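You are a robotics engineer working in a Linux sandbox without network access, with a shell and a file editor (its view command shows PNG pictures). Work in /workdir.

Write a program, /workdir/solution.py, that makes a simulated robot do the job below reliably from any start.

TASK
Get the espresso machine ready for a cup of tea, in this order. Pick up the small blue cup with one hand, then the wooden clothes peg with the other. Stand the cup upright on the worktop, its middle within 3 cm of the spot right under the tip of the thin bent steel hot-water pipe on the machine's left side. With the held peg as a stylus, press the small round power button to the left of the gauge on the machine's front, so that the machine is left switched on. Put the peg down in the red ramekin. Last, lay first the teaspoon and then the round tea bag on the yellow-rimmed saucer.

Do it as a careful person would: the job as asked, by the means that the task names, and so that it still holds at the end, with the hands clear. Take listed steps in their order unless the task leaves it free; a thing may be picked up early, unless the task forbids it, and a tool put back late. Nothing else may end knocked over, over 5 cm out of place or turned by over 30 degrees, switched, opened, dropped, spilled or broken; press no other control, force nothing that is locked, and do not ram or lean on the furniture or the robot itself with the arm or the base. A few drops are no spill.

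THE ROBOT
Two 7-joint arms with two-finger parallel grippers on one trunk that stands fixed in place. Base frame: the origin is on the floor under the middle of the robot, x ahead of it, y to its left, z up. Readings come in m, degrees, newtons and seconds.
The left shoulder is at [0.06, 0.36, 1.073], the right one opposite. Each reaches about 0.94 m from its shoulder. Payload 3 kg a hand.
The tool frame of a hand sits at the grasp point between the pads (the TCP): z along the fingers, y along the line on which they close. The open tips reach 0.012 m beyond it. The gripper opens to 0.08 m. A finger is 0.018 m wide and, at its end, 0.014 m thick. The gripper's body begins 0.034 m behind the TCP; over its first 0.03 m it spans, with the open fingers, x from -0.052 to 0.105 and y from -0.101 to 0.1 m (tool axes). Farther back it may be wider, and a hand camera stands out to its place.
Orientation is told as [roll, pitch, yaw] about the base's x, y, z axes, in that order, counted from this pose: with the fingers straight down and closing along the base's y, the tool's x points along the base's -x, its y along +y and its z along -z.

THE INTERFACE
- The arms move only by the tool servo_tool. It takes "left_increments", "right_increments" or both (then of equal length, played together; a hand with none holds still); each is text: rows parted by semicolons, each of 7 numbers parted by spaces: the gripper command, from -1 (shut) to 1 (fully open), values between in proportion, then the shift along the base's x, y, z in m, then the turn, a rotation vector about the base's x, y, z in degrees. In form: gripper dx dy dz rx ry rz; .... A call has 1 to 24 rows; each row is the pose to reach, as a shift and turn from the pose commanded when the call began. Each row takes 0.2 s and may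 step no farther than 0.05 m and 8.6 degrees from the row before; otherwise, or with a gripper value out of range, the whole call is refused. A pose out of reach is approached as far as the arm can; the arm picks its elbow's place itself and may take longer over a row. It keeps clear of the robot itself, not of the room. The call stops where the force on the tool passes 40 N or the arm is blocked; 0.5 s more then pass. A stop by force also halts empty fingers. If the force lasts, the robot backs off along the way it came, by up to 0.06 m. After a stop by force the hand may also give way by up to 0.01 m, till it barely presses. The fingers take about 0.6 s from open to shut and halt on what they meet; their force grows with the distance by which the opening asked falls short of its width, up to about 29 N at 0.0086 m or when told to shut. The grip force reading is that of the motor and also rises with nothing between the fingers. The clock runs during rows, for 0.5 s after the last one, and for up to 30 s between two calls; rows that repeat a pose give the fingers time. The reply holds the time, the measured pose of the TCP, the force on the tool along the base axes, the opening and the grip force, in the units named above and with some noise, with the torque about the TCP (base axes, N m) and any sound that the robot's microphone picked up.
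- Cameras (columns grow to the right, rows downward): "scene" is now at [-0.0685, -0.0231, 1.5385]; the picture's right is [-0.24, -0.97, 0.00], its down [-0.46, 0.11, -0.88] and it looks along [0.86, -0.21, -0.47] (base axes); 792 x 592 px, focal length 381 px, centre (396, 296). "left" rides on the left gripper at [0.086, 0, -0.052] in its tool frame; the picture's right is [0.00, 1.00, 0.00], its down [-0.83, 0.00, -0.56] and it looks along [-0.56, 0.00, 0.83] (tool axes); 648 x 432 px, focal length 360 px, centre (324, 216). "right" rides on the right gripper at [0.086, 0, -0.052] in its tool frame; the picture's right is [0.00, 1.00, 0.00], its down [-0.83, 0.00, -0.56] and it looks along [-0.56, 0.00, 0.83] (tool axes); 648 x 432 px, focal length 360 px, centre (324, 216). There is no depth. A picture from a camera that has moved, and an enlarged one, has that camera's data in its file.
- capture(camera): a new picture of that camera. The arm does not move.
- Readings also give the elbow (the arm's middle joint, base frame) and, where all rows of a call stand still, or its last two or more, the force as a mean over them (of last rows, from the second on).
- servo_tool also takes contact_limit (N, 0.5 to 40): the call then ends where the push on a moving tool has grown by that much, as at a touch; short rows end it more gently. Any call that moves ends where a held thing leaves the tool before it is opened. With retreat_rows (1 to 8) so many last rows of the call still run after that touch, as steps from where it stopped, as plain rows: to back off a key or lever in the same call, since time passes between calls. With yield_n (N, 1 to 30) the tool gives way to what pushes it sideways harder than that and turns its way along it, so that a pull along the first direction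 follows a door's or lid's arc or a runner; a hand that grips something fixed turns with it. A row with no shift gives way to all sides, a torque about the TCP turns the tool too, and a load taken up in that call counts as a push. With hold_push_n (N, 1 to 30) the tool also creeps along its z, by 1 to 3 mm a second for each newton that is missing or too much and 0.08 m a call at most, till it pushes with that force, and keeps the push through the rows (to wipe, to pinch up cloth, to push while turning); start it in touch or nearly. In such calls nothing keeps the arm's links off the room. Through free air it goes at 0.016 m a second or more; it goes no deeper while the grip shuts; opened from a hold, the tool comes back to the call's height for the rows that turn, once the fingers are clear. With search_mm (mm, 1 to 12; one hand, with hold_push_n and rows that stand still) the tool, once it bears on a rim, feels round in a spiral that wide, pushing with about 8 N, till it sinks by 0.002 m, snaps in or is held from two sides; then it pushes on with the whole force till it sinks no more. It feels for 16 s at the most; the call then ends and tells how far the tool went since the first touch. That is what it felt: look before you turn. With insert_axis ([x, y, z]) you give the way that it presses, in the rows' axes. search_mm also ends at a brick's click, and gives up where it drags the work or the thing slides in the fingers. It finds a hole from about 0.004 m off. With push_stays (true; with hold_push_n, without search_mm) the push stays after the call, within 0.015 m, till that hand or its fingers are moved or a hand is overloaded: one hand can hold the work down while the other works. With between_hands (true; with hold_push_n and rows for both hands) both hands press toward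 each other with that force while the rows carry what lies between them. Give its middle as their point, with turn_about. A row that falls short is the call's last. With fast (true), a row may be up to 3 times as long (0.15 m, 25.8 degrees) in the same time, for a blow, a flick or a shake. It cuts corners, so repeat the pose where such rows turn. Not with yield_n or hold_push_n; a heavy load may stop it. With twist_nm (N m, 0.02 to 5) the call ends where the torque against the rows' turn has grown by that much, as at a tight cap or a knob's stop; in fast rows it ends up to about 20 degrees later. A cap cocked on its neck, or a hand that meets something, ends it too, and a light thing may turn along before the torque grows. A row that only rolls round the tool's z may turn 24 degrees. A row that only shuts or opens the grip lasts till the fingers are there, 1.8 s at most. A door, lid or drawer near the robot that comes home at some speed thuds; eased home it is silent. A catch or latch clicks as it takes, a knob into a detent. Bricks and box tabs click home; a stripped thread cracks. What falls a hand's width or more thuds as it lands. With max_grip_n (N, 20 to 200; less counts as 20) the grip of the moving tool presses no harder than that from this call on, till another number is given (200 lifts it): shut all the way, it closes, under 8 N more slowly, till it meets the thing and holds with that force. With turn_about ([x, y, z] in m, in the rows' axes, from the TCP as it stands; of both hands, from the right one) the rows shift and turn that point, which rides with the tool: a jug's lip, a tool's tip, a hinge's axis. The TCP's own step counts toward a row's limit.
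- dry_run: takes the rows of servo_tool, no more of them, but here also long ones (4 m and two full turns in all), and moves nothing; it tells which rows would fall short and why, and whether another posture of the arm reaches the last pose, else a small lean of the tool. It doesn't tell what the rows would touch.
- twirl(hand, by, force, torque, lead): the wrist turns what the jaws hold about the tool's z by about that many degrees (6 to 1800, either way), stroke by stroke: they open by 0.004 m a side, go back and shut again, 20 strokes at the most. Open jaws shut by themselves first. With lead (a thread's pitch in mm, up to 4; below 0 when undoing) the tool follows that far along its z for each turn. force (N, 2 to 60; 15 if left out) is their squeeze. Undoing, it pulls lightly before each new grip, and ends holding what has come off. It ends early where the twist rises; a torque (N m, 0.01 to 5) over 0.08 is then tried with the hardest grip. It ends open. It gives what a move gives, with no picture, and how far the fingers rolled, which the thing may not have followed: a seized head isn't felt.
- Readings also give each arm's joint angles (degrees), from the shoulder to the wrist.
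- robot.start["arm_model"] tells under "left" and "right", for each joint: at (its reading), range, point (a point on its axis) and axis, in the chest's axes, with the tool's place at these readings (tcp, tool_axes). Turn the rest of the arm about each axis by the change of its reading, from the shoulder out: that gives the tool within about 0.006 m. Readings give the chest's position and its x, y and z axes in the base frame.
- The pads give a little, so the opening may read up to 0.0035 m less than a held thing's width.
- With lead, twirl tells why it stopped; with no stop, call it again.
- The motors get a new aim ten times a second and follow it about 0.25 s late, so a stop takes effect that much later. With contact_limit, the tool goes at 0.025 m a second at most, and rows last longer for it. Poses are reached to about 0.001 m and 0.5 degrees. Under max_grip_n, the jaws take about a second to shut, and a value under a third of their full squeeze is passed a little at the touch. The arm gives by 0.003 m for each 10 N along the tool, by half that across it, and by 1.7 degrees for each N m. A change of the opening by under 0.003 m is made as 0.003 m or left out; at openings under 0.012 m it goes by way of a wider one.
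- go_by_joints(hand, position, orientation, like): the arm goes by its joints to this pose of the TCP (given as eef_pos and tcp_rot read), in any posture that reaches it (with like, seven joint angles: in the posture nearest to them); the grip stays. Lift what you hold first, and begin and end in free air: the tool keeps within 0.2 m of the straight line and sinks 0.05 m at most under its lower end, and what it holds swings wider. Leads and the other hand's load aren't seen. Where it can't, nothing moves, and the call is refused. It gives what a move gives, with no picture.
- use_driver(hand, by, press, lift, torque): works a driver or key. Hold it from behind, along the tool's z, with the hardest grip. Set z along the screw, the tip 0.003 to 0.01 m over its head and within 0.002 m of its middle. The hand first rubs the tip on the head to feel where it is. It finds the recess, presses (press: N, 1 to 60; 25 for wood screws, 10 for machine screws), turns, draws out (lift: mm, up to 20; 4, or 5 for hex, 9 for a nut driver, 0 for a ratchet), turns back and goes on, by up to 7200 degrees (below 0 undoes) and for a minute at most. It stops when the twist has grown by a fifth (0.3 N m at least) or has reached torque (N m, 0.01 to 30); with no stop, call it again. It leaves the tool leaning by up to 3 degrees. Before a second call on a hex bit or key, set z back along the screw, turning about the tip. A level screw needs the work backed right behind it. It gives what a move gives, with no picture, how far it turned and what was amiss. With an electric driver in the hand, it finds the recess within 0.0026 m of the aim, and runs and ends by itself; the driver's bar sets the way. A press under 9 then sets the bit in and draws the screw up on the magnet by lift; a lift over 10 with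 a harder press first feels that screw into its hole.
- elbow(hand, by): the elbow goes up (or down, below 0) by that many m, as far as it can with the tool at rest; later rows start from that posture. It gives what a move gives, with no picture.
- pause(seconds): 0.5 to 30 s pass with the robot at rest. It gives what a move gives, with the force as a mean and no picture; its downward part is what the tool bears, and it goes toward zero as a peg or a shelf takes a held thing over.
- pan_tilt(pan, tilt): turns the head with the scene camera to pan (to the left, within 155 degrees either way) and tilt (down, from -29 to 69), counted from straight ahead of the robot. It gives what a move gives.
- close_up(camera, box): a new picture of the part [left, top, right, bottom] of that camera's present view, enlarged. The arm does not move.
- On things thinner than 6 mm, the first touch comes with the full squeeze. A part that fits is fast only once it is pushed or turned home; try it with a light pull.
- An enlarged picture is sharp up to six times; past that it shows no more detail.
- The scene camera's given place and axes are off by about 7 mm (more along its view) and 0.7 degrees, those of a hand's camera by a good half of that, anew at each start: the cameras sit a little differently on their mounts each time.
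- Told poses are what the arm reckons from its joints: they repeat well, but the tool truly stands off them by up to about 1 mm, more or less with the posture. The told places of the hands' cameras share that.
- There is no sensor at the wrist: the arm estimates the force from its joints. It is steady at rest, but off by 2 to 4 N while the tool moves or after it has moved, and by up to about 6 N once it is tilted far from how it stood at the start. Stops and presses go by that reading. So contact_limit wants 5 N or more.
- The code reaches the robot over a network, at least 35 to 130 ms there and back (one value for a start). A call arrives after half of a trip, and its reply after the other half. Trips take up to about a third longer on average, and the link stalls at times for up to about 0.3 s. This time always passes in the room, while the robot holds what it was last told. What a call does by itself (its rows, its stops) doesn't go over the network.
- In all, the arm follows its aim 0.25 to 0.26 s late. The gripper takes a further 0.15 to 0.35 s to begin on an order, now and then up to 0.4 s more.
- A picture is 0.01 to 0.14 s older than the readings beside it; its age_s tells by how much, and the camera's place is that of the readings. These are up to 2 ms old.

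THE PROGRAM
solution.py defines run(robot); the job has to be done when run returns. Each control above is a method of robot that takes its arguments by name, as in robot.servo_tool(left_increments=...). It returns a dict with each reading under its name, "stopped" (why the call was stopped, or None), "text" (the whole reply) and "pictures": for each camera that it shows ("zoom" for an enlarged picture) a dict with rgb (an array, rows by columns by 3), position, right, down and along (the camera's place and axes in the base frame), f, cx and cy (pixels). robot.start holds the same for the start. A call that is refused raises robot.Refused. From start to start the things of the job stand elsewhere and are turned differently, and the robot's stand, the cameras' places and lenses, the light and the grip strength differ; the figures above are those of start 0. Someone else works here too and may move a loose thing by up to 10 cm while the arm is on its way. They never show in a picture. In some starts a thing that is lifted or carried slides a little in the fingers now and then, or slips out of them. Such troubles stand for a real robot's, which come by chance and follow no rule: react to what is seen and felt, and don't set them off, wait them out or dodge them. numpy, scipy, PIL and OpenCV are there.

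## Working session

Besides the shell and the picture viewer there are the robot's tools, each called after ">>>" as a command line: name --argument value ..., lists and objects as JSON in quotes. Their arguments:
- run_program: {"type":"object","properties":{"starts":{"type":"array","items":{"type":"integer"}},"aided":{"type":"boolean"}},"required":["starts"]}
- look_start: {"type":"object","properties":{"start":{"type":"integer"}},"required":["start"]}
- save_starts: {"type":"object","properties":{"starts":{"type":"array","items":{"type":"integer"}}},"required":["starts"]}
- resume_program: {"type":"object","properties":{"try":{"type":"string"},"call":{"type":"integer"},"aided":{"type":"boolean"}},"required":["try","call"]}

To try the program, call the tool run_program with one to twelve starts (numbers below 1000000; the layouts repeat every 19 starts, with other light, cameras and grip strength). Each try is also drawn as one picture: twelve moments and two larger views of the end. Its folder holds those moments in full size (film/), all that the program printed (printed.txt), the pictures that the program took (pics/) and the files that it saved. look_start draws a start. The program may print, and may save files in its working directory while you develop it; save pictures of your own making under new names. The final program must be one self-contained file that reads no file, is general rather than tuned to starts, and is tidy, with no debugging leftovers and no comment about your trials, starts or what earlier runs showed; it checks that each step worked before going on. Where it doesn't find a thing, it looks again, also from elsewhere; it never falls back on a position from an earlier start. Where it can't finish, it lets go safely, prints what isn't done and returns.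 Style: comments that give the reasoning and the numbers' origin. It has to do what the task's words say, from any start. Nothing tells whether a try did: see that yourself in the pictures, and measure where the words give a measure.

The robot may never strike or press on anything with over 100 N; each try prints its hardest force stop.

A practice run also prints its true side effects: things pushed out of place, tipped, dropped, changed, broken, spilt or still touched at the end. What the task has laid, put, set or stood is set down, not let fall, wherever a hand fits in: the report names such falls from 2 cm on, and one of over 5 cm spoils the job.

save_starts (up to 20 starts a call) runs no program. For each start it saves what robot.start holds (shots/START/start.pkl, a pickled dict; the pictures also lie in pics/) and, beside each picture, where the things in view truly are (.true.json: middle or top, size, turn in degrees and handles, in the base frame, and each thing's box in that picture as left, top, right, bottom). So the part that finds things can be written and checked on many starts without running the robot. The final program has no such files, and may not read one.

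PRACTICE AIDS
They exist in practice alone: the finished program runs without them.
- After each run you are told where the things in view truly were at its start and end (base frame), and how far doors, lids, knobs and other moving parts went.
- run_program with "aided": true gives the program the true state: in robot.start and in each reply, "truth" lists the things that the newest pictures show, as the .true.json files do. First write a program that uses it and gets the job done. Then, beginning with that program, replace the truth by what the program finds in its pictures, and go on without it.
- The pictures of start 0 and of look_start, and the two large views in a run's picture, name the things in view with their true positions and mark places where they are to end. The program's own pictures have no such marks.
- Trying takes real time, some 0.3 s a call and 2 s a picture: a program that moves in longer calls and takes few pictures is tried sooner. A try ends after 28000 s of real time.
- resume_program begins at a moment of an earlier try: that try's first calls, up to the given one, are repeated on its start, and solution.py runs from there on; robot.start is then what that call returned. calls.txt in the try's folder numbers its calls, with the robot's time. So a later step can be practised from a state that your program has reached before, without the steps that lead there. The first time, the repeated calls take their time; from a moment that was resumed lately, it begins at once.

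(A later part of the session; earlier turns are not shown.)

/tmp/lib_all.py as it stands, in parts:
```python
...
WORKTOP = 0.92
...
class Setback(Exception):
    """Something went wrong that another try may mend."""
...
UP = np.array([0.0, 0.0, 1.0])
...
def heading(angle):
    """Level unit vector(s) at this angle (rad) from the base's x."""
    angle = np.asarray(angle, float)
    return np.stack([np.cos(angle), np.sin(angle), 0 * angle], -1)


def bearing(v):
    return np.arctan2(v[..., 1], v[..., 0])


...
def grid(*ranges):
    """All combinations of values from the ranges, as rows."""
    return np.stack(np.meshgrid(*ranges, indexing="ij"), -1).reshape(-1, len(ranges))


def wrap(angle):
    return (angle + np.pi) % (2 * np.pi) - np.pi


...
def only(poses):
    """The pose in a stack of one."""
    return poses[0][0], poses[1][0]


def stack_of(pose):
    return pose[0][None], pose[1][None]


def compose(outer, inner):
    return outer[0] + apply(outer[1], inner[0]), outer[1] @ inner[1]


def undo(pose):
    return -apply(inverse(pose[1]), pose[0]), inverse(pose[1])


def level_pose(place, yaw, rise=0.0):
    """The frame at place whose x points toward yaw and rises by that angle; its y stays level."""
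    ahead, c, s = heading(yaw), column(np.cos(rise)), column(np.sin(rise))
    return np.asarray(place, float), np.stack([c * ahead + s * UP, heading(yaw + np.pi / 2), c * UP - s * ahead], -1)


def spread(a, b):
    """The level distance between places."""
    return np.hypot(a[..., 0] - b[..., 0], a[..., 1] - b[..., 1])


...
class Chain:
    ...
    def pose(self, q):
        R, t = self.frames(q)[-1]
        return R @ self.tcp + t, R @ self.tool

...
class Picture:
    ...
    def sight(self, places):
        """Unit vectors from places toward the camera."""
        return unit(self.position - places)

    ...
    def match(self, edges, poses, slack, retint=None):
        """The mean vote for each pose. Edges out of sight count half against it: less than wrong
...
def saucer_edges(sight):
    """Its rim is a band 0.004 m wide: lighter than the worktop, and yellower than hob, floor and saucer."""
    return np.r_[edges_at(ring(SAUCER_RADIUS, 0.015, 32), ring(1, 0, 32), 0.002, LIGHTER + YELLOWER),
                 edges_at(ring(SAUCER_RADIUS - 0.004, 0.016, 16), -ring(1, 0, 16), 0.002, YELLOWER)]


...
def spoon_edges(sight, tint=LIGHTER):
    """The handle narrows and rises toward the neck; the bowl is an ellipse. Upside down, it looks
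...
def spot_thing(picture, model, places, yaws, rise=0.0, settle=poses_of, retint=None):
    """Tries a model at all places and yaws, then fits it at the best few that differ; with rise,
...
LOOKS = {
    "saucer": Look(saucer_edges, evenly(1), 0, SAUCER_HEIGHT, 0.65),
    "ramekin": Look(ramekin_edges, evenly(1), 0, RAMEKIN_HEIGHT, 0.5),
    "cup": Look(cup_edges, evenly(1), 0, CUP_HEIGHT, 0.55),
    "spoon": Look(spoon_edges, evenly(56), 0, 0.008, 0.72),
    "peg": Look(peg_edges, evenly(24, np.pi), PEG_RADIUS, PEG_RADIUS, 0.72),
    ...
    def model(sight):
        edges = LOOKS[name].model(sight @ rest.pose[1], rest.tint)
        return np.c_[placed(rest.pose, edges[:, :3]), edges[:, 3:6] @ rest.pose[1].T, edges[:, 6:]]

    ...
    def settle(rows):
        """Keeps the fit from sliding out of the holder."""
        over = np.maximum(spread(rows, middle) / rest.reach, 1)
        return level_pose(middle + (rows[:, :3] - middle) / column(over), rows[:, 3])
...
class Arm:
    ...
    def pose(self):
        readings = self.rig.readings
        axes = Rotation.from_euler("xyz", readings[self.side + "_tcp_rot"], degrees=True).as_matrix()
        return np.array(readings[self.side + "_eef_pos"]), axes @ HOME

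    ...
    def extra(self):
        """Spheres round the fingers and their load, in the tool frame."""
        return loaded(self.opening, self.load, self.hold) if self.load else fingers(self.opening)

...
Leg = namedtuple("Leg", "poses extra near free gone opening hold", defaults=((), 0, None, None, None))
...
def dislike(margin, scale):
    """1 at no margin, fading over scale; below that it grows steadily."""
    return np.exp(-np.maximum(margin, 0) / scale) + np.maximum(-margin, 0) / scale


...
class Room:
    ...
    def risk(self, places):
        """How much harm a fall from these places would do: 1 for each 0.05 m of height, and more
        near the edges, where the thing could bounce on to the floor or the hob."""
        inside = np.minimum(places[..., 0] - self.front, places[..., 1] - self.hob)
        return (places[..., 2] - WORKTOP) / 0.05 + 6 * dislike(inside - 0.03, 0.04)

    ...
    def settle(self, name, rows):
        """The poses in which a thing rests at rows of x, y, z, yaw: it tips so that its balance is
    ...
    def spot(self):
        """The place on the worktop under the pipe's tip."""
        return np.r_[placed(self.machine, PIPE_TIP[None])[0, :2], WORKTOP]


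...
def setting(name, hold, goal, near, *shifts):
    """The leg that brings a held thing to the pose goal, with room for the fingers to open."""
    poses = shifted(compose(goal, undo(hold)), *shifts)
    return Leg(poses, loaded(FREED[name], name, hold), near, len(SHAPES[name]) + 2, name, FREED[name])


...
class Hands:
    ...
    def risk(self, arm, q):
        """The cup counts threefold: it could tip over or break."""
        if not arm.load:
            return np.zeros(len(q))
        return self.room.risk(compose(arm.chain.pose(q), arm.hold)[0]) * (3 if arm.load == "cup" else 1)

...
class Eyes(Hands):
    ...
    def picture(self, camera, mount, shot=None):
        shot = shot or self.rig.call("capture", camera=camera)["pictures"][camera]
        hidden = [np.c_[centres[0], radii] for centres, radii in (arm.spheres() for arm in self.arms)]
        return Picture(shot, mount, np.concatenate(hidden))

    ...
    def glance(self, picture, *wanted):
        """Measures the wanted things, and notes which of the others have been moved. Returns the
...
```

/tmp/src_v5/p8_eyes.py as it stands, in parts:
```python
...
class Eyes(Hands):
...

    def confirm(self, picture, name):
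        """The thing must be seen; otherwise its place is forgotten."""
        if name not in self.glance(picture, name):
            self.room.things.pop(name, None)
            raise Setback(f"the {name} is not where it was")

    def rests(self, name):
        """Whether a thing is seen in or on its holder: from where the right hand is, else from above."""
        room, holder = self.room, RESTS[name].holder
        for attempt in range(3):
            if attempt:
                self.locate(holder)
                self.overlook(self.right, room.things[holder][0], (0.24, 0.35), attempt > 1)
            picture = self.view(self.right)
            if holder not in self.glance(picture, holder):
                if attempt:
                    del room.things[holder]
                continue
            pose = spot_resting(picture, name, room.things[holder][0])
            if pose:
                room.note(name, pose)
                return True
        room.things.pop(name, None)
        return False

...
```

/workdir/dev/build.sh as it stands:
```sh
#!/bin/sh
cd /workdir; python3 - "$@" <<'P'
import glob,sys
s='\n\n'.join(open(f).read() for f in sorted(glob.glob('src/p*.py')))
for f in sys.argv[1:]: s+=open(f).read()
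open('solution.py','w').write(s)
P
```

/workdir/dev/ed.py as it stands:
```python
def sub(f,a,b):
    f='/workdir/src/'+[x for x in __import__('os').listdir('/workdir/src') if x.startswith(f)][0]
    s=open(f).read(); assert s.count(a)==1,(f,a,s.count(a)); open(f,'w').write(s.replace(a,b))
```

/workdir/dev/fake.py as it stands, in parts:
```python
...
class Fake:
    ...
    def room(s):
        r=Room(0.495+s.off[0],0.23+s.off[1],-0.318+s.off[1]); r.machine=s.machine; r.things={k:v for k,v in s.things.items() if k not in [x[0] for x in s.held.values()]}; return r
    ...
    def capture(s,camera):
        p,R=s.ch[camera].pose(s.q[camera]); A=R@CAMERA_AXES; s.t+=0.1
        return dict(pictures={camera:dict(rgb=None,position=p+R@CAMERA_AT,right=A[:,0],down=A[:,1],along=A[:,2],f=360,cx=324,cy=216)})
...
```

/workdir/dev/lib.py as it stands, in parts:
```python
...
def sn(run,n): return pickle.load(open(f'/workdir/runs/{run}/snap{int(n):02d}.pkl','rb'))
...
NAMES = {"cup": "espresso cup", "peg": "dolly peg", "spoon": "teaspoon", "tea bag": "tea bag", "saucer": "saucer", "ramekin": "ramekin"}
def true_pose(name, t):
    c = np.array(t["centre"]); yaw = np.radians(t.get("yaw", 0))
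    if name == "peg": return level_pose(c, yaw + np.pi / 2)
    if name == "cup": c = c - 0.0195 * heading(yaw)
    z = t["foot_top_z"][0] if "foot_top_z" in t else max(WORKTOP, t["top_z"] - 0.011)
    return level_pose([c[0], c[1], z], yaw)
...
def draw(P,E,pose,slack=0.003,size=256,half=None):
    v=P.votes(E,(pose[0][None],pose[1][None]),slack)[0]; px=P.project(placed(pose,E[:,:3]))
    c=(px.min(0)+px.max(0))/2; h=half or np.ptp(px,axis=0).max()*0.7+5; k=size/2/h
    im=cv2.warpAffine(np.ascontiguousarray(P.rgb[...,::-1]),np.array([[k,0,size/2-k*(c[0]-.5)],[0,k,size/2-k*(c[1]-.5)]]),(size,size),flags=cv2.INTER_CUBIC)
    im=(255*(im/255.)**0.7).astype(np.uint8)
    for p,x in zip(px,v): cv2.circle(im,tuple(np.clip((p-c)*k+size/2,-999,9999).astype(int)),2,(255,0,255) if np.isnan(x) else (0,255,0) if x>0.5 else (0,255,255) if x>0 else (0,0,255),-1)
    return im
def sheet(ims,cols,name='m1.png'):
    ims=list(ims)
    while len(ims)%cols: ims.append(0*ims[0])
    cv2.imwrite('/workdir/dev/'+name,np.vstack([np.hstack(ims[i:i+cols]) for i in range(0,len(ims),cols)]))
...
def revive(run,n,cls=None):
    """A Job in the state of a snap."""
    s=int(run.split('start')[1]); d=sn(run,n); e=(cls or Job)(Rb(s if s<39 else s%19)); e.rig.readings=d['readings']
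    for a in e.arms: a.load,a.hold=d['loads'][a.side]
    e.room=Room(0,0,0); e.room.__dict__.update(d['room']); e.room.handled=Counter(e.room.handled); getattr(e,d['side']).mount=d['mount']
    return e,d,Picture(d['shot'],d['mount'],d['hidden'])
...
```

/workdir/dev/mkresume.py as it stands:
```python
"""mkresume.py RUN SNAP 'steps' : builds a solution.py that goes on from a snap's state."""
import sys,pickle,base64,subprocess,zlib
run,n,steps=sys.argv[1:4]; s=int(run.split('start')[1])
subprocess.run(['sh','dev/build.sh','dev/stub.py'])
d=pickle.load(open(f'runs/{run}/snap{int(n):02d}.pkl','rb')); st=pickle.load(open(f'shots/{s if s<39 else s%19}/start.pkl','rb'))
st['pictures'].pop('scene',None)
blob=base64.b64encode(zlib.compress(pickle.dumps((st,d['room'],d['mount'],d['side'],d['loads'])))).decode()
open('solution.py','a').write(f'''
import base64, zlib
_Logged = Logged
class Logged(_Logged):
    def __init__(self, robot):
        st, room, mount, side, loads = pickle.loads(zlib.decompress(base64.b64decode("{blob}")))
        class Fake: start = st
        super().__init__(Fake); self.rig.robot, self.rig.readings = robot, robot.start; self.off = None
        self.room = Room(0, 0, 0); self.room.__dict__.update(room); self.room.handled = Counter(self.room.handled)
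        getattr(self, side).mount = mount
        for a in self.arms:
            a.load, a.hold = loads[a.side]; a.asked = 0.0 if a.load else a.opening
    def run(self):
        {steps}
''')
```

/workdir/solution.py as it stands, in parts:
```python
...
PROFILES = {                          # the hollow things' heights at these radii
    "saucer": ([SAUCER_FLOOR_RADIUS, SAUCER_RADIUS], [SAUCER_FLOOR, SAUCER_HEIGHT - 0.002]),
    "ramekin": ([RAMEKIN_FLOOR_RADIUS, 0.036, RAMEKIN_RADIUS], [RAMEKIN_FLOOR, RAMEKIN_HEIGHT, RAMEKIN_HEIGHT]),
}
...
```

```bash
cd /workdir && head -16 runs/018_start1/log.txt | cut -c1-200; cat > dev/t52.py <<'E'
exec(open('/workdir/dev/lib.py').read())
ims=[]
for a in sys.argv[1:]:
    run,n=a.split(':')
    e,d,P=revive(run,n); room=e.room; t=d['truth']['teaspoon']
    tp=true_pose('spoon',t); tp=only(room.settle('spoon',np.r_[tp[0],bearing(tp[1][:,0])][None])) if t['centre'][2]>0.93 else level_pose([*tp[0][:2],WORKTOP],bearing(tp[1][:,0]))
    E=spoon_edges(P.sight(tp[0])@tp[1])
    print(a,P.match(E,stack_of(tp),0.002),P.match(E,stack_of(tp),0.002,partial(room.retint,'spoon')),t.get('tilt'))
    ims.append(draw(P,E,tp,size=400))
sheet(ims,len(ims))
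E
python3 dev/t52.py 018_start1:3 018_start1:4
```

```text
 snap 1 call 0 t 0.0 left ['__init__', '__init__']
 snap 2 call 0 t 0.0 right ['__init__', '__init__']
 snap 3 call 2 t 58.8 right ['locate', 'take']
   resting spoon 0.0 None
   glance ('spoon',) sau 1.00 0mm | cup 0.78 1mm | tea 0.40 - | tea* 0.40 - 16.3s
  plan right take the spoon [ 0.033  0.079  0.002 -0.605  0.745  0.002 -3.035 -0.482] gap 0.0058 q [ 18.  22.  -5. 111.   5.  43. -22.] 1.2s
 snap 4 call 5 t 80.8 right ['approach', 'take']
   resting spoon 0.26 None
   resting spoon 0.26 None
   glance ('spoon',) sau 0.63 - | sau* 0.63 - | ram* 0.22 - | cup 0.79 1mm | spo 0.26 - | spo* 0.26 - | tea 0.34 - | tea* 0.34 - 6.1s
Setback: the spoon is not where it was.
 snap 5 call 7 t 89.7 right ['locate', 'take']
   resting spoon 0.19 None
   glance ('spoon',) sau 1.00 2mm | cup 0.81 2mm | spo* 0.19 2mm -3d | peg* 0.20 - | tea 1.00 2mm 16.9s
  plan right take the spoon [ 0.032  0.128 -0.012 -0.624  0.713  0.002  2.406  0.849] gap 0.0060 q [ 36.  23. -24. 113.  16.  40. -28.] 1.1s
 snap 6 call 9 t 110.0 right ['approach', 'take']
018_start1:3 [0.6755] [0.7035] 18
018_start1:4 [0.1808] [0.4264] 18
```

View /workdir/dev/m1.png

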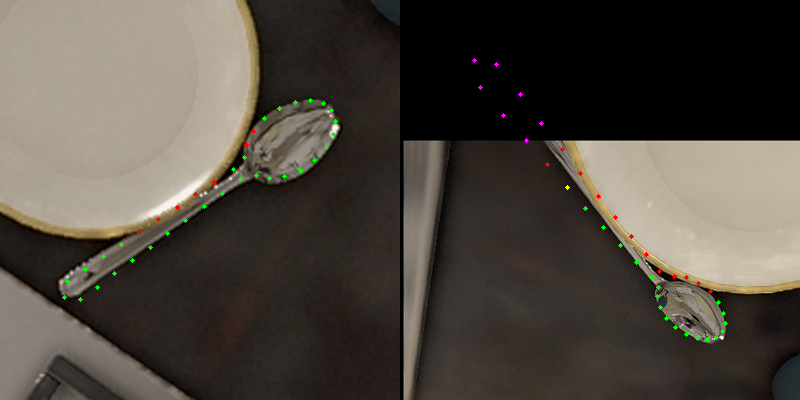

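```bash
cd /workdir && cat > dev/t53.py <<'E'
exec(open('/workdir/dev/lib.py').read())
import os
rng=np.random.default_rng(0)
for run in sorted(os.listdir('/workdir/runs')):
    if run[:3] not in ('012','013','016','017','018') or not os.path.exists(f'/workdir/runs/{run}/log.txt'): continue
    for f in sorted(glob.glob(f'/workdir/runs/{run}/snap*.pkl')):
        n=int(f[-6:-4]); d=sn(run,n)
        if d['tag']!='approach' or not d['room'] or d['loads'][d['side']][0] or (run[:3]=='018' and n>8): continue
        e,d,P=revive(run,n); room=e.room; hand=getattr(e,d['side']).pose[0]
        c=[k for k in room.handled if k in room.things and spread(room.things[k][0],hand)<0.09 and k not in room.stowed]
        for name in c:
            place,axes=room.things[name]; t=d['truth'].get(NAMES[name])
            if not t: continue
            tp=true_pose(name,t); out=[]
            for shift in (np.zeros(3),0.03*axes[:,1],-0.03*axes[:,1]):
                places=place+shift+grid(*[np.arange(-2,3)*0.004]*2,[0])
                sc,po=spot_thing(P,LOOKS[name].model,places,bearing(axes[:,0])+np.array([-.06,.06]),settle=partial(room.settle,name),retint=partial(room.retint,name))
                out.append((sc,po))
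            sc,po=out[0]
            print(run[1:],n,name[:3],'z%.0f'%(1000*(t['centre'][2]-.92)),'old %.0f'%(1000*spread(place,tp[0])),'%.2f'%sc,po and '%.0fmm %.0fd'%(1000*spread(po[0],tp[0]),np.degrees(wrap(bearing(po[1][:,0])-bearing(tp[1][:,0])))),'| off %.2f %.2f'%(out[1][0],out[2][0]))
E
python3 dev/t53.py
```

```text
12_start50 8 peg z6 old 2 0.92 1mm 0d | off 0.00 0.00
12_start52 15 spo z8 old 144 0.00 None | off 0.00 0.00
12_start52 17 spo z8 old 1 0.90 2mm 0d | off 0.21 0.00
12_start53 14 spo z7 old 1 0.99 1mm 0d | off 0.00 0.00
13_start66 14 spo z7 old 1 1.00 1mm -1d | off 0.00 0.00
16_start1 19 spo z7 old 1 0.97 2mm -2d | off 0.00 0.39
16_start2 20 spo z17 old 3 0.85 3mm -0d | off 0.00 0.00
16_start2 25 tea z13 old 1 0.92 1mm 19d | off 0.00 0.92
16_start3 16 spo z21 old 2 0.55 2mm 179d | off 0.00 0.00
16_start3 21 tea z5 old 1 0.82 0mm 9d | off 0.26 0.42
16_start4 16 spo z23 old 2 0.56 1mm -179d | off 0.27 0.00
16_start4 17 spo z23 old 6 0.59 4mm -7d | off 0.00 0.00
16_start4 18 spo z23 old 6 0.57 11mm -179d | off 0.00 0.00
16_start4 19 spo z23 old 5 0.62 5mm -6d | off 0.00 0.00
16_start4 20 spo z23 old 6 0.57 1mm 174d | off 0.00 0.00
16_start4 21 spo z23 old 2 0.70 4mm 1d | off 0.00 0.00
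16_start4 22 spo z23 old 3 0.48 7mm -175d | off 0.00 0.00
16_start6 20 spo z7 old 1 1.00 1mm 1d | off 0.00 0.00
16_start6 22 spo z16 old 3 0.81 3mm 0d | off 0.00 0.00
16_start6 24 spo z16 old 3 0.78 3mm 0d | off 0.00 0.00
16_start6 26 spo z16 old 4 0.81 4mm 1d | off 0.00 0.00
16_start6 28 spo z16 old 3 0.78 2mm -1d | off 0.00 0.00
16_start6 30 spo z16 old 2 0.83 2mm -0d | off 0.00 0.00
16_start6 34 tea z6 old 3 0.73 3mm -23d | off 0.00 0.30
16_start7 15 peg z6 old 3 0.84 2mm -0d | off 0.00 0.00
16_start7 20 spo z7 old 3 1.00 2mm 2d | off 0.00 0.00
17_start2 7 spo z7 old 1 0.86 5mm -1d | off 0.00 0.00
17_start2 10 spo z7 old 0 0.89 4mm -1d | off 0.00 0.00
17_start2 13 spo z20 old 5 0.62 1mm 1d | off 0.00 0.15
17_start2 15 spo z19 old 2 0.69 2mm -0d | off 0.00 0.00
17_start2 17 spo z19 old 1 0.67 2mm -1d | off 0.00 0.00
17_start2 20 spo z15 old 3 0.78 0mm -0d | off 0.00 0.00
17_start2 23 spo z20 old 1 0.73 1mm 1d | off 0.00 0.00
17_start2 26 spo z18 old 6 0.56 1mm -179d | off 0.00 0.00
17_start3 8 spo z7 old 2 0.83 1mm -0d | off 0.00 0.32
17_start3 11 spo z20 old 4 0.71 1mm 2d | off 0.00 0.25
17_start3 14 spo z17 old 1 0.69 0mm 2d | off 0.00 0.00
17_start3 17 spo z20 old 1 0.76 0mm 2d | off 0.00 0.00
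17_start3 19 spo z19 old 1 0.71 2mm 1d | off 0.00 0.00
17_start3 22 spo z7 old 1 0.93 0mm -2d | off 0.00 0.17
17_start3 24 spo z8 old 2 0.89 4mm -0d | off 0.00 0.00
17_start4 8 spo z15 old 6 0.49 1mm 179d | off 0.00 0.25
17_start4 10 spo z15 old 3 0.66 4mm 3d | off 0.00 0.30
17_start4 11 spo z15 old 2 0.56 2mm 178d | off 0.00 0.00
17_start4 12 spo z15 old 28 0.51 26mm 179d | off 0.00 0.00
17_start4 15 spo z23 old 15 0.64 10mm 176d | off 0.00 0.00
17_start4 17 spo z23 old 7 0.64 3mm 177d | off 0.00 0.00
17_start4 18 spo z23 old 2 0.71 7mm 1d | off 0.00 0.00
17_start4 19 spo z23 old 15 0.56 2mm 178d | off 0.00 0.00
17_start4 22 spo z17 old 8 0.73 3mm -0d | off 0.00 0.00
17_start4 25 spo z20 old 3 0.71 3mm -2d | off 0.00 0.00
17_start4 28 spo z19 old 4 0.62 1mm 1d | off 0.00 0.00
17_start5 10 spo z18 old 1 0.79 3mm -5d | off 0.00 0.21
17_start5 13 spo z20 old 2 0.47 3mm -1d | off 0.00 0.00
17_start5 14 spo z20 old 63 0.24 63mm -87d | off 0.00 0.26
17_start5 15 spo z20 old 2 0.56 4mm -2d | off 0.00 0.00
17_start5 18 spo z19 old 2 0.61 1mm 0d | off 0.00 0.00
17_start5 21 spo z20 old 5 0.47 3mm -1d | off 0.00 0.00
17_start5 22 spo z20 old 64 0.26 62mm -85d | off 0.00 0.34
17_start5 23 spo z20 old 2 0.54 6mm -1d | off 0.00 0.00
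17_start5 26 spo z17 old 4 0.76 3mm 1d | off 0.00 0.00
17_start6 8 spo z16 old 2 0.72 2mm -0d | off 0.00 0.00
17_start6 10 spo z16 old 1 0.65 2mm -0d | off 0.00 0.00
17_start6 13 spo z20 old 2 0.73 1mm -1d | off 0.00 0.00
17_start6 16 spo z18 old 1 0.61 2mm 2d | off 0.00 0.00
17_start6 19 spo z20 old 1 0.64 0mm 1d | off 0.00 0.00
17_start6 22 spo z22 old 3 0.64 2mm 179d | off 0.00 0.00
17_start6 23 spo z22 old 2 0.44 3mm 5d | off 0.00 0.00
17_start6 25 spo z22 old 13 0.59 6mm 5d | off 0.00 0.00
17_start6 28 spo z18 old 3 0.51 6mm 175d | off 0.26 0.00
18_start1 4 spo z7 old 3 0.66 7mm -5d | off 0.46 0.00
18_start1 6 spo z7 old 2 0.65 8mm -6d | off 0.43 0.00
18_start1 8 spo z7 old 3 0.65 7mm -5d | off 0.45 0.00
```

```bash
cd /workdir && python3 - <<'E'
s=open('dev/t53.py').read()
a=s.index('            for shift in'); 
s=s[:a]+'''            E=LOOKS[name].model(P.sight(place)@axes)
            f=lambda sh,sl:P.match(E,stack_of((place+sh,axes)),sl,partial(room.retint,name))[0]
            rows.append((name[:3],1000*spread(place,tp[0]),f(0,.004),f(0,.006),max(f(k*axes[:,1],.006) for k in(-.05,-.03,-.015,.015,.03,.05)),run[1:]+':%d'%n))
rows.sort(key=lambda r:r[3])
print(len(rows))
for r in rows[:22]: print('%s old %.0f  %.2f %.2f off %.2f %s'%r)
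print(np.sort([r[4] for r in rows]).round(2)[-20:])
'''
s=s.replace('rng=','rows=[]; rng=')
open('dev/t54.py','w').write(s)
E
python3 dev/t54.py
```

```text
73
spo old 144  -0.11 -0.17 off 0.14 12_start52:15
spo old 64  0.21 0.16 off 0.29 17_start5:22
spo old 63  0.20 0.17 off 0.22 17_start5:14
spo old 13  0.09 0.31 off 0.07 17_start6:25
spo old 28  0.26 0.36 off 0.09 17_start4:12
spo old 2  0.29 0.42 off 0.00 17_start6:23
spo old 7  0.43 0.43 off 0.06 17_start4:17
spo old 15  0.33 0.44 off 0.04 17_start4:19
spo old 2  0.58 0.48 off 0.24 18_start1:6
spo old 3  0.62 0.51 off 0.23 18_start1:8
spo old 3  0.62 0.51 off 0.22 18_start1:4
spo old 4  0.40 0.54 off 0.19 17_start3:11
spo old 3  0.56 0.57 off 0.21 17_start4:10
spo old 6  0.52 0.57 off -0.00 17_start4:8
spo old 8  0.41 0.60 off 0.08 17_start4:22
spo old 5  0.53 0.61 off 0.07 17_start5:21
spo old 2  0.59 0.63 off -0.01 16_start4:16
spo old 3  0.60 0.64 off 0.16 17_start6:28
spo old 5  0.55 0.65 off 0.10 17_start2:13
spo old 2  0.50 0.65 off 0.15 17_start2:15
spo old 15  0.61 0.66 off 0.02 17_start4:15
spo old 2  0.50 0.66 off 0.08 17_start5:23
[0.15 0.15 0.15 0.16 0.17 0.17 0.17 0.18 0.19 0.19 0.21 0.22 0.22 0.23 0.23 0.24 0.29 0.32 0.4  0.46]
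```

```bash
cd /workdir && cat > /tmp/e3.py <<'E'
import sys; sys.path.insert(0,'/workdir/dev')
from ed import sub
sub('p8','''        """The thing must be seen; otherwise its place is forgotten."""
        if name not in self.glance(picture, name):
            self.room.things.pop(name, None)
            raise Setback(f"the {name} is not where it was")
''','''        """The thing must be seen; otherwise its place is forgotten. One that has fallen may show too
        poorly from close by to be measured anew, so it only has to fit its place as seen from above:
        that scores 0.4 or more, and a place beside it less than 0.3."""
        room, pose = self.room, self.room.things[name]
        if name in room.handled:
            edges = LOOKS[name].model(picture.sight(pose[0]) @ pose[1])
            if picture.match(edges, stack_of(pose), 0.006, partial(room.retint, name))[0] > 0.35:
                self.glance(picture)
                return
        if name not in self.glance(picture, name):
            del room.things[name]
            raise Setback(f"the {name} is not where it was")
''')
E
python3 /tmp/e3.py; grep -h -A3 "'bring'" runs/017_*/log.txt | grep "glance ('saucer'" | awk '{printf "%s/%s ", $4,$5}'; python3 dev/mkresume.py 017_start1 7 'self.attempt(lambda: self.lay("spoon", lay_spoon)); self.attempt(lambda: self.lay("tea bag", lay_bag)); self.attempt(self.let_go)'
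```

```text
0.91/1mm 0.93/1mm 0.79/2mm 0.78/3mm 0.75/2mm 0.77/1mm 0.90/0mm 0.90/2mm 0.84/1mm 0.91/0mm 0.85/2mm 0.83/1mm 0.91/1mm 0.88/1mm 0.77/1mm 0.82/1mm 0.89/1mm 0.72/1mm 0.85/2mm 0.89/3mm 0.82/1mm 0.84/1mm 0.79/2mm 0.68/3mm 0.79/2mm 0.89/2mm 0.87/1mm 
```

>>> resume_program --try "017_start1" --call 30 --aided true

```text
start 1: the program ran to its end; ended at 223 s after 77 calls; force stops 0; side effects: none; picture: runs/019_start1/film.png
truly, at the start (base frame, m): espresso cup middle [0.699, -0.11, 0.949], turned 0.0 degrees; dolly peg middle [0.6, 0.149, 0.926], turned 0.0 degrees; hot water spout spot top [0.777, 0.066, 0.92], turned 0.0 degrees; espresso power button middle [0.824, -0.02, 1.203], slid to -0.0 (shut 0.0, open 0.003); ramekin middle [0.57, 0.02, 0.943], turned 0.0 degrees; teaspoon middle [0.72, -0.24, 0.927], turned 0.0 degrees; saucer middle [0.59, -0.23, 0.929], turned 0.0 degrees; tea bag middle [0.56, -0.12, 0.925]
truly, at the end (base frame, m): espresso cup middle [0.699, -0.11, 0.949], turned 0.0 degrees; dolly peg middle [0.6, 0.149, 0.926], turned 0.0 degrees; hot water spout spot top [0.777, 0.066, 0.92], turned 0.0 degrees; ramekin middle [0.57, 0.02, 0.943], turned 0.0 degrees; teaspoon middle [0.565, -0.243, 0.94], turned 136.0 degrees; saucer middle [0.56, -0.218, 0.929], turned 1.0 degrees; tea bag middle [0.581, -0.202, 0.933]; fridge door middle [0.511, 0.574, 1.486], turned to 0.0 degrees (shut 0.0, open 100.0)
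truly, parts that move: espresso power button slides from 0 (shut) to 3 (open) mm: -0 at the start, -0 to -0 on the way, -0 at the end; kettle switch turns from 0 (shut) to 14 (open) degrees: 0 at the start, 0 to 0 on the way, 0 at the end; kettle lid turns from 0 (shut) to 82 (open) degrees: -0 at the start, -0 to -0 on the way, -0 at the end; far hob knob turns from 0 (shut) to 160 (open) degrees: 0 at the start, 0 to 0 on the way, 0 at the end; group head clamp slides from 0 (shut) to 9 (open) mm: 0 at the start, 0 to 0 on the way, 0 at the end; fridge door turns from 0 (shut) to 100 (open) degrees: 0 at the start, 0 to 0 on the way, 0 at the end; cutlery top drawer slides from 0 (shut) to 420 (open) mm: 0 at the start, 0 to 0 on the way, 0 at the end; hot water dial turns from 0 (shut) to 90 (open) degrees: 0 at the start, 0 to 0 on the way, 0 at the end
TRUE hold off spoon tool mm [13.3 15.7 -4.3] 109 open 0.0053
TRUE moved saucer [ 0.59  -0.23   0.929] [0.566, -0.214, 0.929] 0
Setback: the saucer is not where it was.
TRUE hold off spoon tool mm [13.3 16.1 -4.4] 109 open 0.0053
TRUE hold off spoon tool mm [13.4 16.4 -5.4] 109 open 0.0053
Setback: the saucer is not where it was.
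TRUE hold off spoon tool mm [13.5 16.1 -5.3] 109 open 0.0053
TRUE hold off spoon tool mm [13.8 15.9 -5.4] 109 open 0.0053
Setback: the saucer is not where it was.
TRUE hold off spoon tool mm [13.8 15.9 -5.4] 109 open 0.0053
TRUE hold off spoon tool mm [13.8 15.9 -5.4] 109 open 0.0053
Setback: the saucer is not where it was.
TRUE moved saucer [ 0.566 -0.214  0.929] [0.562, -0.216, 0.929] 0
Setback: the spoon is not where it was.
cpu 56
```

```bash
cd /workdir && grep -v "TRUE hold" runs/019_start1/log.txt | cut -c1-170 | sed -n 3,42p; cat > dev/t55.py <<'E'
exec(open('/workdir/dev/lib.py').read())
ims=[]
for a in sys.argv[1:]:
    run,n=a.split(':')
    e,d,P=revive(run,n); room=e.room; t=d['truth']['saucer']
    tp=level_pose([*t['centre'][:2],WORKTOP],0.0)
    E=saucer_edges(P.sight(tp[0])@tp[1])
    print(a,P.match(E,stack_of(tp),0.002),P.match(E,stack_of(tp),0.004))
    ims.append(draw(P,E,tp,size=400))
sheet(ims,len(ims))
E
```

```text
 snap 3 call 2 t 58.8 right ['locate', 'take']
   resting spoon 0.0 None
   glance ('spoon',) sau 1.00 1mm | cup 0.78 1mm | tea 0.40 - | tea* 0.40 - 15.8s
  plan right take the spoon [ 0.031  0.062  0.01  -0.601  0.975  0.002  0.734  0.253] gap 0.0057 q [ 55.  31. -45. 108.  31.  50. -38.] 1.1s
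 snap 4 call 5 t 80.0 right ['approach', 'take']
   glance () sau 0.65 - | sau* 0.65 - | ram* 0.21 - | cup 0.79 0mm | tea 0.45 - | tea* 0.45 - 0.2s
  took spoon 0.0053
  plan right put the spoon down [0.658 0.998] gap 0.0346 q [ 56.  14. -40. 123.  13.  43.   5.] 0.5s
 snap 5 call 14 t 93.5 right ['approach', 'bring']
   TRUE moved saucer [ 0.59  -0.23   0.929] [0.566, -0.214, 0.929] 0
   glance ('saucer',) sau* 0.57 - | ram* 0.24 - | cup 0.77 1mm | tea 0.92 3mm 0.2s
Setback: the saucer is not where it was.
 snap 6 call 17 t 100.0 left ['locate', 'deliver']
   glance ('saucer',) sau* 0.78 1mm | ram 0.43 - | ram* 0.43 - | cup 0.92 1mm | peg* 0.36 - | tea 1.00 1mm 0.3s
  plan right put the spoon down [ 0.769 -0.457] gap 0.0348 q [ 57.  14. -42. 125.  14.  42.  -3.] 0.5s
 snap 7 call 19 t 102.2 right ['approach', 'bring']
   glance ('saucer',) sau 0.65 - | sau* 0.65 - | ram* 0.21 - | cup 0.61 1mm | tea 0.65 - | tea* 0.65 - 0.2s
Setback: the saucer is not where it was.
 snap 8 call 21 t 104.1 left ['locate', 'deliver']
   glance ('saucer',) sau* 0.87 1mm | ram 0.51 2mm | cup 0.94 1mm | peg* 0.39 - | tea 1.00 1mm 0.3s
  plan right put the spoon down [ 0.783 -0.689] gap 0.0348 q [ 57.  14. -41. 125.  14.  42.  -4.] 0.4s
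 snap 9 call 23 t 106.0 right ['approach', 'bring']
   glance ('saucer',) sau 0.65 - | sau* 0.65 - | ram* 0.22 - | cup 0.60 1mm | tea 0.64 - | tea* 0.64 - 0.2s
Setback: the saucer is not where it was.
 snap 10 call 25 t 107.8 left ['locate', 'deliver']
   glance ('saucer',) sau* 0.89 2mm | ram 0.49 - | ram* 0.52 1mm | cup 0.95 1mm | peg* 0.45 - | tea 1.00 1mm 0.4s
  plan right put the spoon down [ 0.774 -0.323] gap 0.0346 q [ 56.  13. -41. 125.  13.  42.  -3.] 0.5s
 snap 11 call 26 t 107.8 right ['approach', 'bring']
   glance ('saucer',) sau 0.65 - | sau* 0.65 - | ram* 0.22 - | cup 0.60 1mm | tea 0.65 - | tea* 0.65 - 0.2s
Setback: the saucer is not where it was.
  plan right put the spoon down [ 0.201  0.061 -0.577] gap 0.0332 q [ 54.  25. -46. 115.  20.  47.  65.] 0.6s
   stopped 30 stopped in row 2 (right hand): the force on the tool changed by as much as was asked; the commanded pose now lies on the row's line, as far along as t
 snap 12 call 38 t 131.7 right ['locate', 'deliver']
   TRUE moved saucer [ 0.566 -0.214  0.929] [0.562, -0.216, 0.929] 0
   glance ('saucer',) sau* 0.97 3mm | cup 0.72 2mm | tea 1.00 2mm 0.3s
  plan right take the spoon [-0.012  0.178  0.126 -0.019  0.386  0.002  2.613  0.763] gap 0.0182 q [ 16.   8.  -1. 133.  -6.  27.  55.] 1.1s
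 snap 13 call 41 t 136.6 right ['approach', 'take']
   resting spoon 0.0 None
   resting spoon 0.0 None
   glance ('spoon',) sau 0.72 2mm | ram* 0.23 - | cup 0.80 1mm | tea* 0.36 - 5.9s
```

```bash
cd /workdir && python3 dev/t55.py 019_start1:4 019_start1:5 019_start1:7
```

```text
019_start1:4 [0.6435] [0.6275]
019_start1:5 [0.5281] [0.5295]
019_start1:7 [0.5925] [0.5962]
```

View /workdir/dev/m1.png

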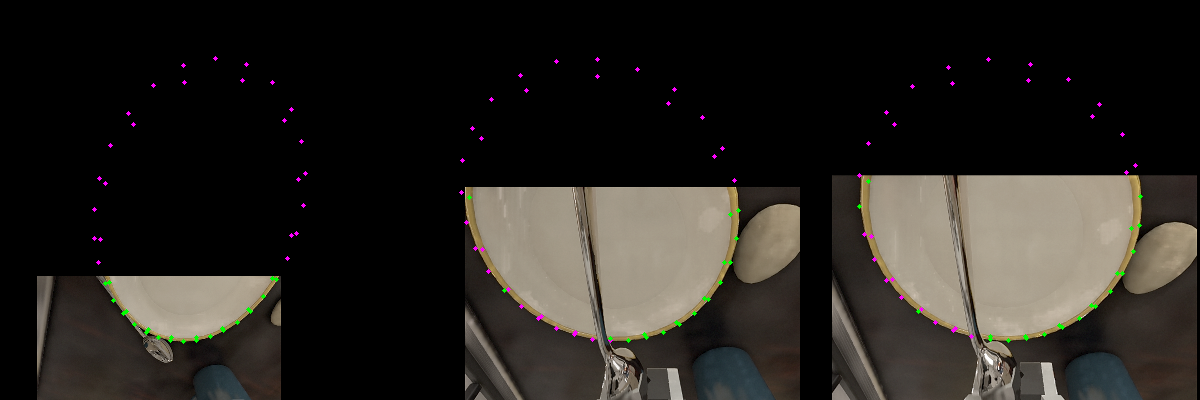

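```bash
cd /workdir && cat > /tmp/e4.py <<'E'
s=open('/workdir/src/p8_eyes.py').read()
a=s.index('    def confirm('); b=s.index('    def rests(')
s=s[:a]+'''    def confirm(self, picture, name):
        """Measures a thing again from close by; if it isn't seen, its place is forgotten. Where too
        little of it shows for that, as of one that has fallen, it is enough that it fits its known
        place: that scores 0.4 or more, and a place beside it less than 0.3."""
        room, pose, fallen = self.room, self.room.things[name], name in self.room.handled
        edges = LOOKS[name].model(picture.sight(pose[0]) @ pose[1])
        fits = picture.match(edges, stack_of(pose), 0.006, partial(room.retint, name) if fallen else None)[0] > 0.35
        seen = self.glance(picture) if fits and fallen else self.glance(picture, name)
        if not fits and name not in seen:
            del room.things[name]
            raise Setback(f"the {name} is not where it was")

'''+s[b:]
open('/workdir/src/p8_eyes.py','w').write(s)
E
python3 /tmp/e4.py; cat > dev/t56.py <<'E'
exec(open('/workdir/dev/lib.py').read())
import os,re
rng=np.random.default_rng(0); R={}
for run in sorted(os.listdir('/workdir/runs')):
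    if run[:3] not in ('012','013','017','019') or not os.path.exists(f'/workdir/runs/{run}/log.txt'): continue
    L=open(f'/workdir/runs/{run}/log.txt').read()
    for n,name in re.findall(r" snap (\d+) [^\n]*'approach'[^\n]*\n(?:   [^g][^\n]*\n)*   glance \('([a-z ]+)',\)",L):
        e,d,P=revive(run,n); room=e.room
        if name in room.handled or name not in room.things or NAMES[name] not in d['truth']: continue
        place,axes=room.things[name]; tp=true_pose(name,d['truth'][NAMES[name]]); err=spread(place,tp[0])
        f=lambda p:P.match(LOOKS[name].model(P.sight(p)@axes),stack_of((p,axes)),.006)[0]
        r=R.setdefault(name,([],[],[]))
        r[0 if err<0.012 else 1].append(f(place))
        if err<0.012: r[2].extend(f(place+rng.uniform(.03,.1)*heading(rng.uniform(-3.2,3.2))) for _ in range(10))
for k,(a,b,c) in R.items(): print(k,len(a),'true',np.sort(a).round(2)[:6],'moved',np.round(b,2),'off',np.sort(c).round(2)[-5:],len(c))
E
python3 dev/t56.py
```

```text
cup 20 true [0.57 0.58 0.61 0.62 0.63 0.64] moved [-0.01 -0.01] off [0.2  0.2  0.21 0.28 0.3 ] 200
peg 18 true [0.74 0.8  0.8  0.82 0.82 0.82] moved [] off [0.47 0.49 0.53 0.57 0.6 ] 180
ramekin 18 true [0.56 0.61 0.66 0.69 0.69 0.7 ] moved [] off [0.16 0.17 0.19 0.21 0.26] 180
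spoon 24 true [0.71 0.81 0.85 0.86 0.91 0.92] moved [] off [0.26 0.29 0.36 0.36 0.45] 240
saucer 62 true [0.03 0.24 0.51 0.56 0.56 0.59] moved [0.09] off [0.14 0.15 0.15 0.16 0.18] 620
tea bag 25 true [1. 1. 1. 1. 1. 1.] moved [] off [0.42 0.46 0.51 0.54 0.55] 250
```

```bash
cd /workdir && cat > /tmp/e5.py <<'E'
s=open('/workdir/src/p8_eyes.py').read()
a=s.index('    def confirm('); b=s.index('    def rests(')
s=s[:a]+'''    def fits(self, picture, name, retint=None):
        """Whether a thing shows at its known place, if only in part: that scores 0.4 or more, and a
        place beside it 0.3 at most."""
        pose = self.room.things[name]
        edges = LOOKS[name].model(picture.sight(pose[0]) @ pose[1])
        return picture.match(edges, stack_of(pose), 0.006, retint)[0] > 0.35

    def confirm(self, picture, name):
        """Measures a thing again from close by; if it isn't seen, its place is forgotten. Too little
        may show for that of a holder, or of a thing that has fallen: these only have to fit."""
        room = self.room
        if name in room.handled and self.fits(picture, name, partial(room.retint, name)):
            self.glance(picture)
        elif name not in self.glance(picture, name) and not (name in PROFILES and self.fits(picture, name)):
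            del room.things[name]
            raise Setback(f"the {name} is not where it was")

'''+s[b:]
open('/workdir/src/p8_eyes.py','w').write(s)
E
python3 /tmp/e5.py; sh dev/build.sh; awk 'length>120' solution.py; (timeout 570 sh dev/fk.sh 1 2>&1 | cut -c1-170)
```

```text
 0 1 ok t 162 cpu 15  
 1 1 ok t 187 cpu 17  
 2 1 ok t 177 cpu 16  
 3 1 ok t 170 cpu 15  
 4 1 ok t 179 cpu 14  
 5 1 ok t 166 cpu 14  
 6 1 ok t 152 cpu 14  
 7 1 ok t 165 cpu 15  
 8 1 ok t 161 cpu 15  
 9 1 ok t 166 cpu 15  
 10 1 ok t 169 cpu 14  
 11 1 ok t 157 cpu 13  
 12 1 ok t 165 cpu 13 (-0.01, 'fittings', 'left', 0) 
 13 1 ok t 172 cpu 13  
 14 1 ok t 170 cpu 13  
 15 1 ok t 170 cpu 13  
 16 1 ok t 150 cpu 12  
 17 1 ok t 168 cpu 13  
 18 1 ok t 168 cpu 14  
```

```bash
cd /workdir && for s in 5 8; do grep -B4 -A3 "TRUE DROP cup" runs/016_start$s/log.txt | cut -c1-190; sed -n 12,26p runs/016_start$s/calls.txt | tr '\n' ';'; echo; done
cat > solution.py <<'E'
def run(robot):
    for k in range(1):
        r = robot.capture(camera="scene")
        t = r.get("truth", []); t = t.get("things", t) if isinstance(t, dict) else t
        print([(x["centre"], x.get("tilt")) for x in t if "cup" in x["name"]], robot.start["right_eef_pos"], robot.start["right_opening"])
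        r = robot.capture(camera="right")
        t = r.get("truth", []); t = t.get("things", t) if isinstance(t, dict) else t
        print([(x["centre"], x.get("tilt")) for x in t if "cup" in x["name"]])
E
```

```text
  took cup 0.0582
STEP take_cup True 31.4
  plan left take the peg [ 0.926  0.027  0.179 -0.022 -0.141 -0.889  0.044 -0.061 -1.189  1.26   0.625 -0.022] gap 0.0161 q [ 27.  55.  -3.  54.  -8.  73. -73.] 1.5s
  plan right make room [ 0.848 -0.12   0.963  0.984 -0.015  0.02 ] gap 0.0425 q [ 27.  41. -21.  83. 102.  47.  68.] 0.3s
   TRUE DROP cup [ 0.849 -0.134  0.958]
Setback: the cup was dropped.
 snap 6 call 23 t 49.2 right ['locate', 'take']
   TRUE moved cup [ 0.868 -0.159  0.949] [0.913, -0.12, 0.942] 88
12 24.9 s servo_tool;13 28.7 s servo_tool;14 30.4 s servo_tool;15 31.4 s servo_tool;16 35.9 s go_by_joints;17 38.3 s go_by_joints;18 41.2 s go_by_joints;19 43.9 s go_by_joints;20 45.7 s servo_tool;21 47.1 s servo_tool;22 49.2 s go_by_joints;23 49.3 s capture;24 52.2 s go_by_joints;25 52.3 s capture;26 54.8 s go_by_joints;
  took cup 0.0591
STEP take_cup True 27.7
  plan left take the peg [ 0.932  0.021  0.13   0.011 -0.004 -0.148  0.02   0.137 -1.042  0.794  0.79   0.106] gap 0.0268 q [ 19.  26.  -4. 102.   0.  60. -16.] 1.5s
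  plan right make room [0.727 0.022 0.963 1.314 0.038 0.014] gap 0.0419 q [ 32.  31.  -9.  98. 105.  43.  59.] 0.4s
   TRUE DROP cup [0.718 0.021 0.965]
Setback: the cup was dropped.
 snap 6 call 22 t 43.4 right ['locate', 'take']
   TRUE moved cup [0.665 0.058 0.949] [0.771, 0.07, 0.942] 88
12 25.0 s servo_tool;13 26.7 s servo_tool;14 27.7 s servo_tool;15 32.2 s go_by_joints;16 34.6 s go_by_joints;17 37.0 s go_by_joints;18 38.8 s servo_tool;19 40.1 s servo_tool;20 42.2 s go_by_joints;21 43.4 s go_by_joints;22 43.5 s capture;23 46.1 s go_by_joints;24 46.2 s capture;25 49.1 s go_by_joints;26 49.1 s capture;
```

>>> resume_program --try "016_start8" --call 18 --aided true

```text
start 8: the program ran to its end; ended at 39 s after 2 calls; force stops 0; side effects: espresso cup tipped; espresso cup was dropped, not set down; picture: runs/020_start8/film.png
truly, at the start (base frame, m): espresso cup middle [0.665, 0.058, 0.949], turned 0.0 degrees; dolly peg middle [0.648, 0.21, 0.926], turned -121.0 degrees; hot water spout spot top [0.777, 0.166, 0.92], turned 0.0 degrees; espresso power button middle [0.824, 0.08, 1.203], slid to -0.0 (shut 0.0, open 0.003); ramekin middle [0.526, 0.163, 0.943], turned 96.0 degrees; teaspoon middle [0.763, -0.133, 0.927], turned 105.0 degrees; saucer middle [0.553, -0.149, 0.929], turned -82.0 degrees; tea bag middle [0.56, -0.02, 0.925]
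truly, at the end (base frame, m): espresso cup middle [0.771, 0.07, 0.942], turned 118.0 degrees; dolly peg middle [0.648, 0.21, 0.926], turned -121.0 degrees; hot water spout spot top [0.777, 0.166, 0.92], turned 0.0 degrees; espresso power button middle [0.824, 0.08, 1.203], slid to -0.0 (shut 0.0, open 0.003); ramekin middle [0.526, 0.163, 0.943], turned 96.0 degrees; teaspoon middle [0.763, -0.133, 0.927], turned 105.0 degrees; saucer middle [0.553, -0.149, 0.929], turned -82.0 degrees; tea bag middle [0.56, -0.02, 0.925]; portafilter middle [0.864, 0.058, 1.09], turned -38.0 degrees; group head clamp middle [0.891, 0.093, 1.124], slid to 0.0 (shut 0.0, open 0.009); brew button middle [0.895, 0.025, 1.203], slid to -0.0 (shut 0.0, open 0.003); hot water dial middle [0.841, 0.18, 1.203], turned to 0.0 degrees (shut 0.0, open 90.0); cutlery top drawer middle [0.714, -0.021, 0.736], slid to 0.0 (shut 0.0, open 0.42); espresso machine middle [0.927, 0.178, 1.086], turned -38.0 degrees; kettle middle [0.998, -0.136, 1.036], turned -118.0 degrees; kettle base middle [1.012, -0.11, 0.931], turned -118.0 degrees
truly, parts that move: espresso power button slides from 0 (shut) to 3 (open) mm: -0 at the start, -0 to -0 on the way, -0 at the end; brew button slides from 0 (shut) to 3 (open) mm: -0 at the start, -0 to -0 on the way, -0 at the end; hot water dial turns from 0 (shut) to 90 (open) degrees: 0 at the start, 0 to 0 on the way, 0 at the end; group head clamp slides from 0 (shut) to 9 (open) mm: 0 at the start, 0 to 0 on the way, 0 at the end; kettle lid turns from 0 (shut) to 82 (open) degrees: -0 at the start, -0 to -0 on the way, -0 at the end; kettle switch turns from 0 (shut) to 14 (open) degrees: 0 at the start, 0 to 0 on the way, 0 at the end; cutlery top drawer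 slides from 0 (shut) to 420 (open) mm: 0 at the start, 0 to 0 on the way, 0 at the end; far hob knob turns from 0 (shut) to 160 (open) degrees: 0 at the start, 0 to 0 on the way, 0 at the end
[([0.771, 0.07, 0.942], 88)] [0.7068, 0.0253, 1.0164] 0.0798
[([0.771, 0.07, 0.942], 88)]
```

```bash
cd /workdir && cat > /tmp/e6.py <<'E'
import sys; sys.path.insert(0,'/workdir/dev')
from ed import sub
sub('p6','''    def risk(self, places):
        """How much harm a fall from these places would do: 1 for each 0.05 m of height, and more
        near the edges, where the thing could bounce on to the floor or the hob."""
        inside = np.minimum(places[..., 0] - self.front, places[..., 1] - self.hob)
        return (places[..., 2] - WORKTOP) / 0.05 + 6 * dislike(inside - 0.03, 0.04)
''','''    def risk(self, name, places):
        """How much harm a thing's fall from these places would do: 1 for each 0.05 m of height, or
        eight times that for the cup, which could tip over, and more near the edges, where the thing
        could bounce on to the floor or the hob."""
        inside = np.minimum(places[..., 0] - self.front, places[..., 1] - self.hob)
        return (places[..., 2] - WORKTOP) / 0.05 * (8 if name == "cup" else 1) + 6 * dislike(inside - 0.03, 0.04)
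''')
sub('p7','''        """The cup counts threefold: it could tip over or break."""
        if not arm.load:
            return np.zeros(len(q))
        return self.room.risk(compose(arm.chain.pose(q), arm.hold)[0]) * (3 if arm.load == "cup" else 1)
''','''        return self.room.risk(arm.load, compose(arm.chain.pose(q), arm.hold)[0]) if arm.load else np.zeros(len(q))
''')
sub('p7','''            return [(Leg([compose(thing, undo(arm.hold))], arm.extra()), 0.3 * room.risk(thing[0]))]''',
'''            return [(Leg([compose(thing, undo(arm.hold))], arm.extra()), 0.3 * room.risk(arm.load, thing[0]))]''')
sub('p6','''    the spot. The cup may stay a little short of it where the hand needs the room."""''',
'''    the spot. The cup may stay a little short of it where the hand needs the room, and it comes in low."""''')
sub('p6','''    return setting("cup", hold, (place, axes), ("worktop",), 0.015 * UP, 0.065 * way), 60 * short''',
'''    return setting("cup", hold, (place, axes), ("worktop",), 0.015 * UP, 0.065 * way), 60 * short + slope''')
E
python3 /tmp/e6.py; grep -n "risk\|def \|load" dev/fake.py | head -50
```

```text
10:    def __init__(s,n,seed,disturb):
16:    def room(s):
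18:    def free(s,name,pose):
24:    def shove(s,name,origin,reach,spin):
29:    def drop(s,k):
34:    def reply(s,heard=None):
40:    def sweep(s,h,qs):
41:        r=s.room(); ex=loaded(s.op[h],*s.held[h]) if h in s.held else fingers(s.op[h]); c,rad=s.ch[h].outline(qs,ex)
45:    def go_by_joints(s,hand,position,orientation,like):
54:    def servo_tool(s,**k):
80:    def pan_tilt(s,**k): return s.reply()
81:    def capture(s,camera):
84:def shown(P,pts):
90:def f_spot(P,model,places,yaws,rise=0,settle=None,retint=None):
103:    def plan(self,arm,space,propose,bounds,purpose,**o):
105:def one(n,seed,disturb,verbose=False):
```

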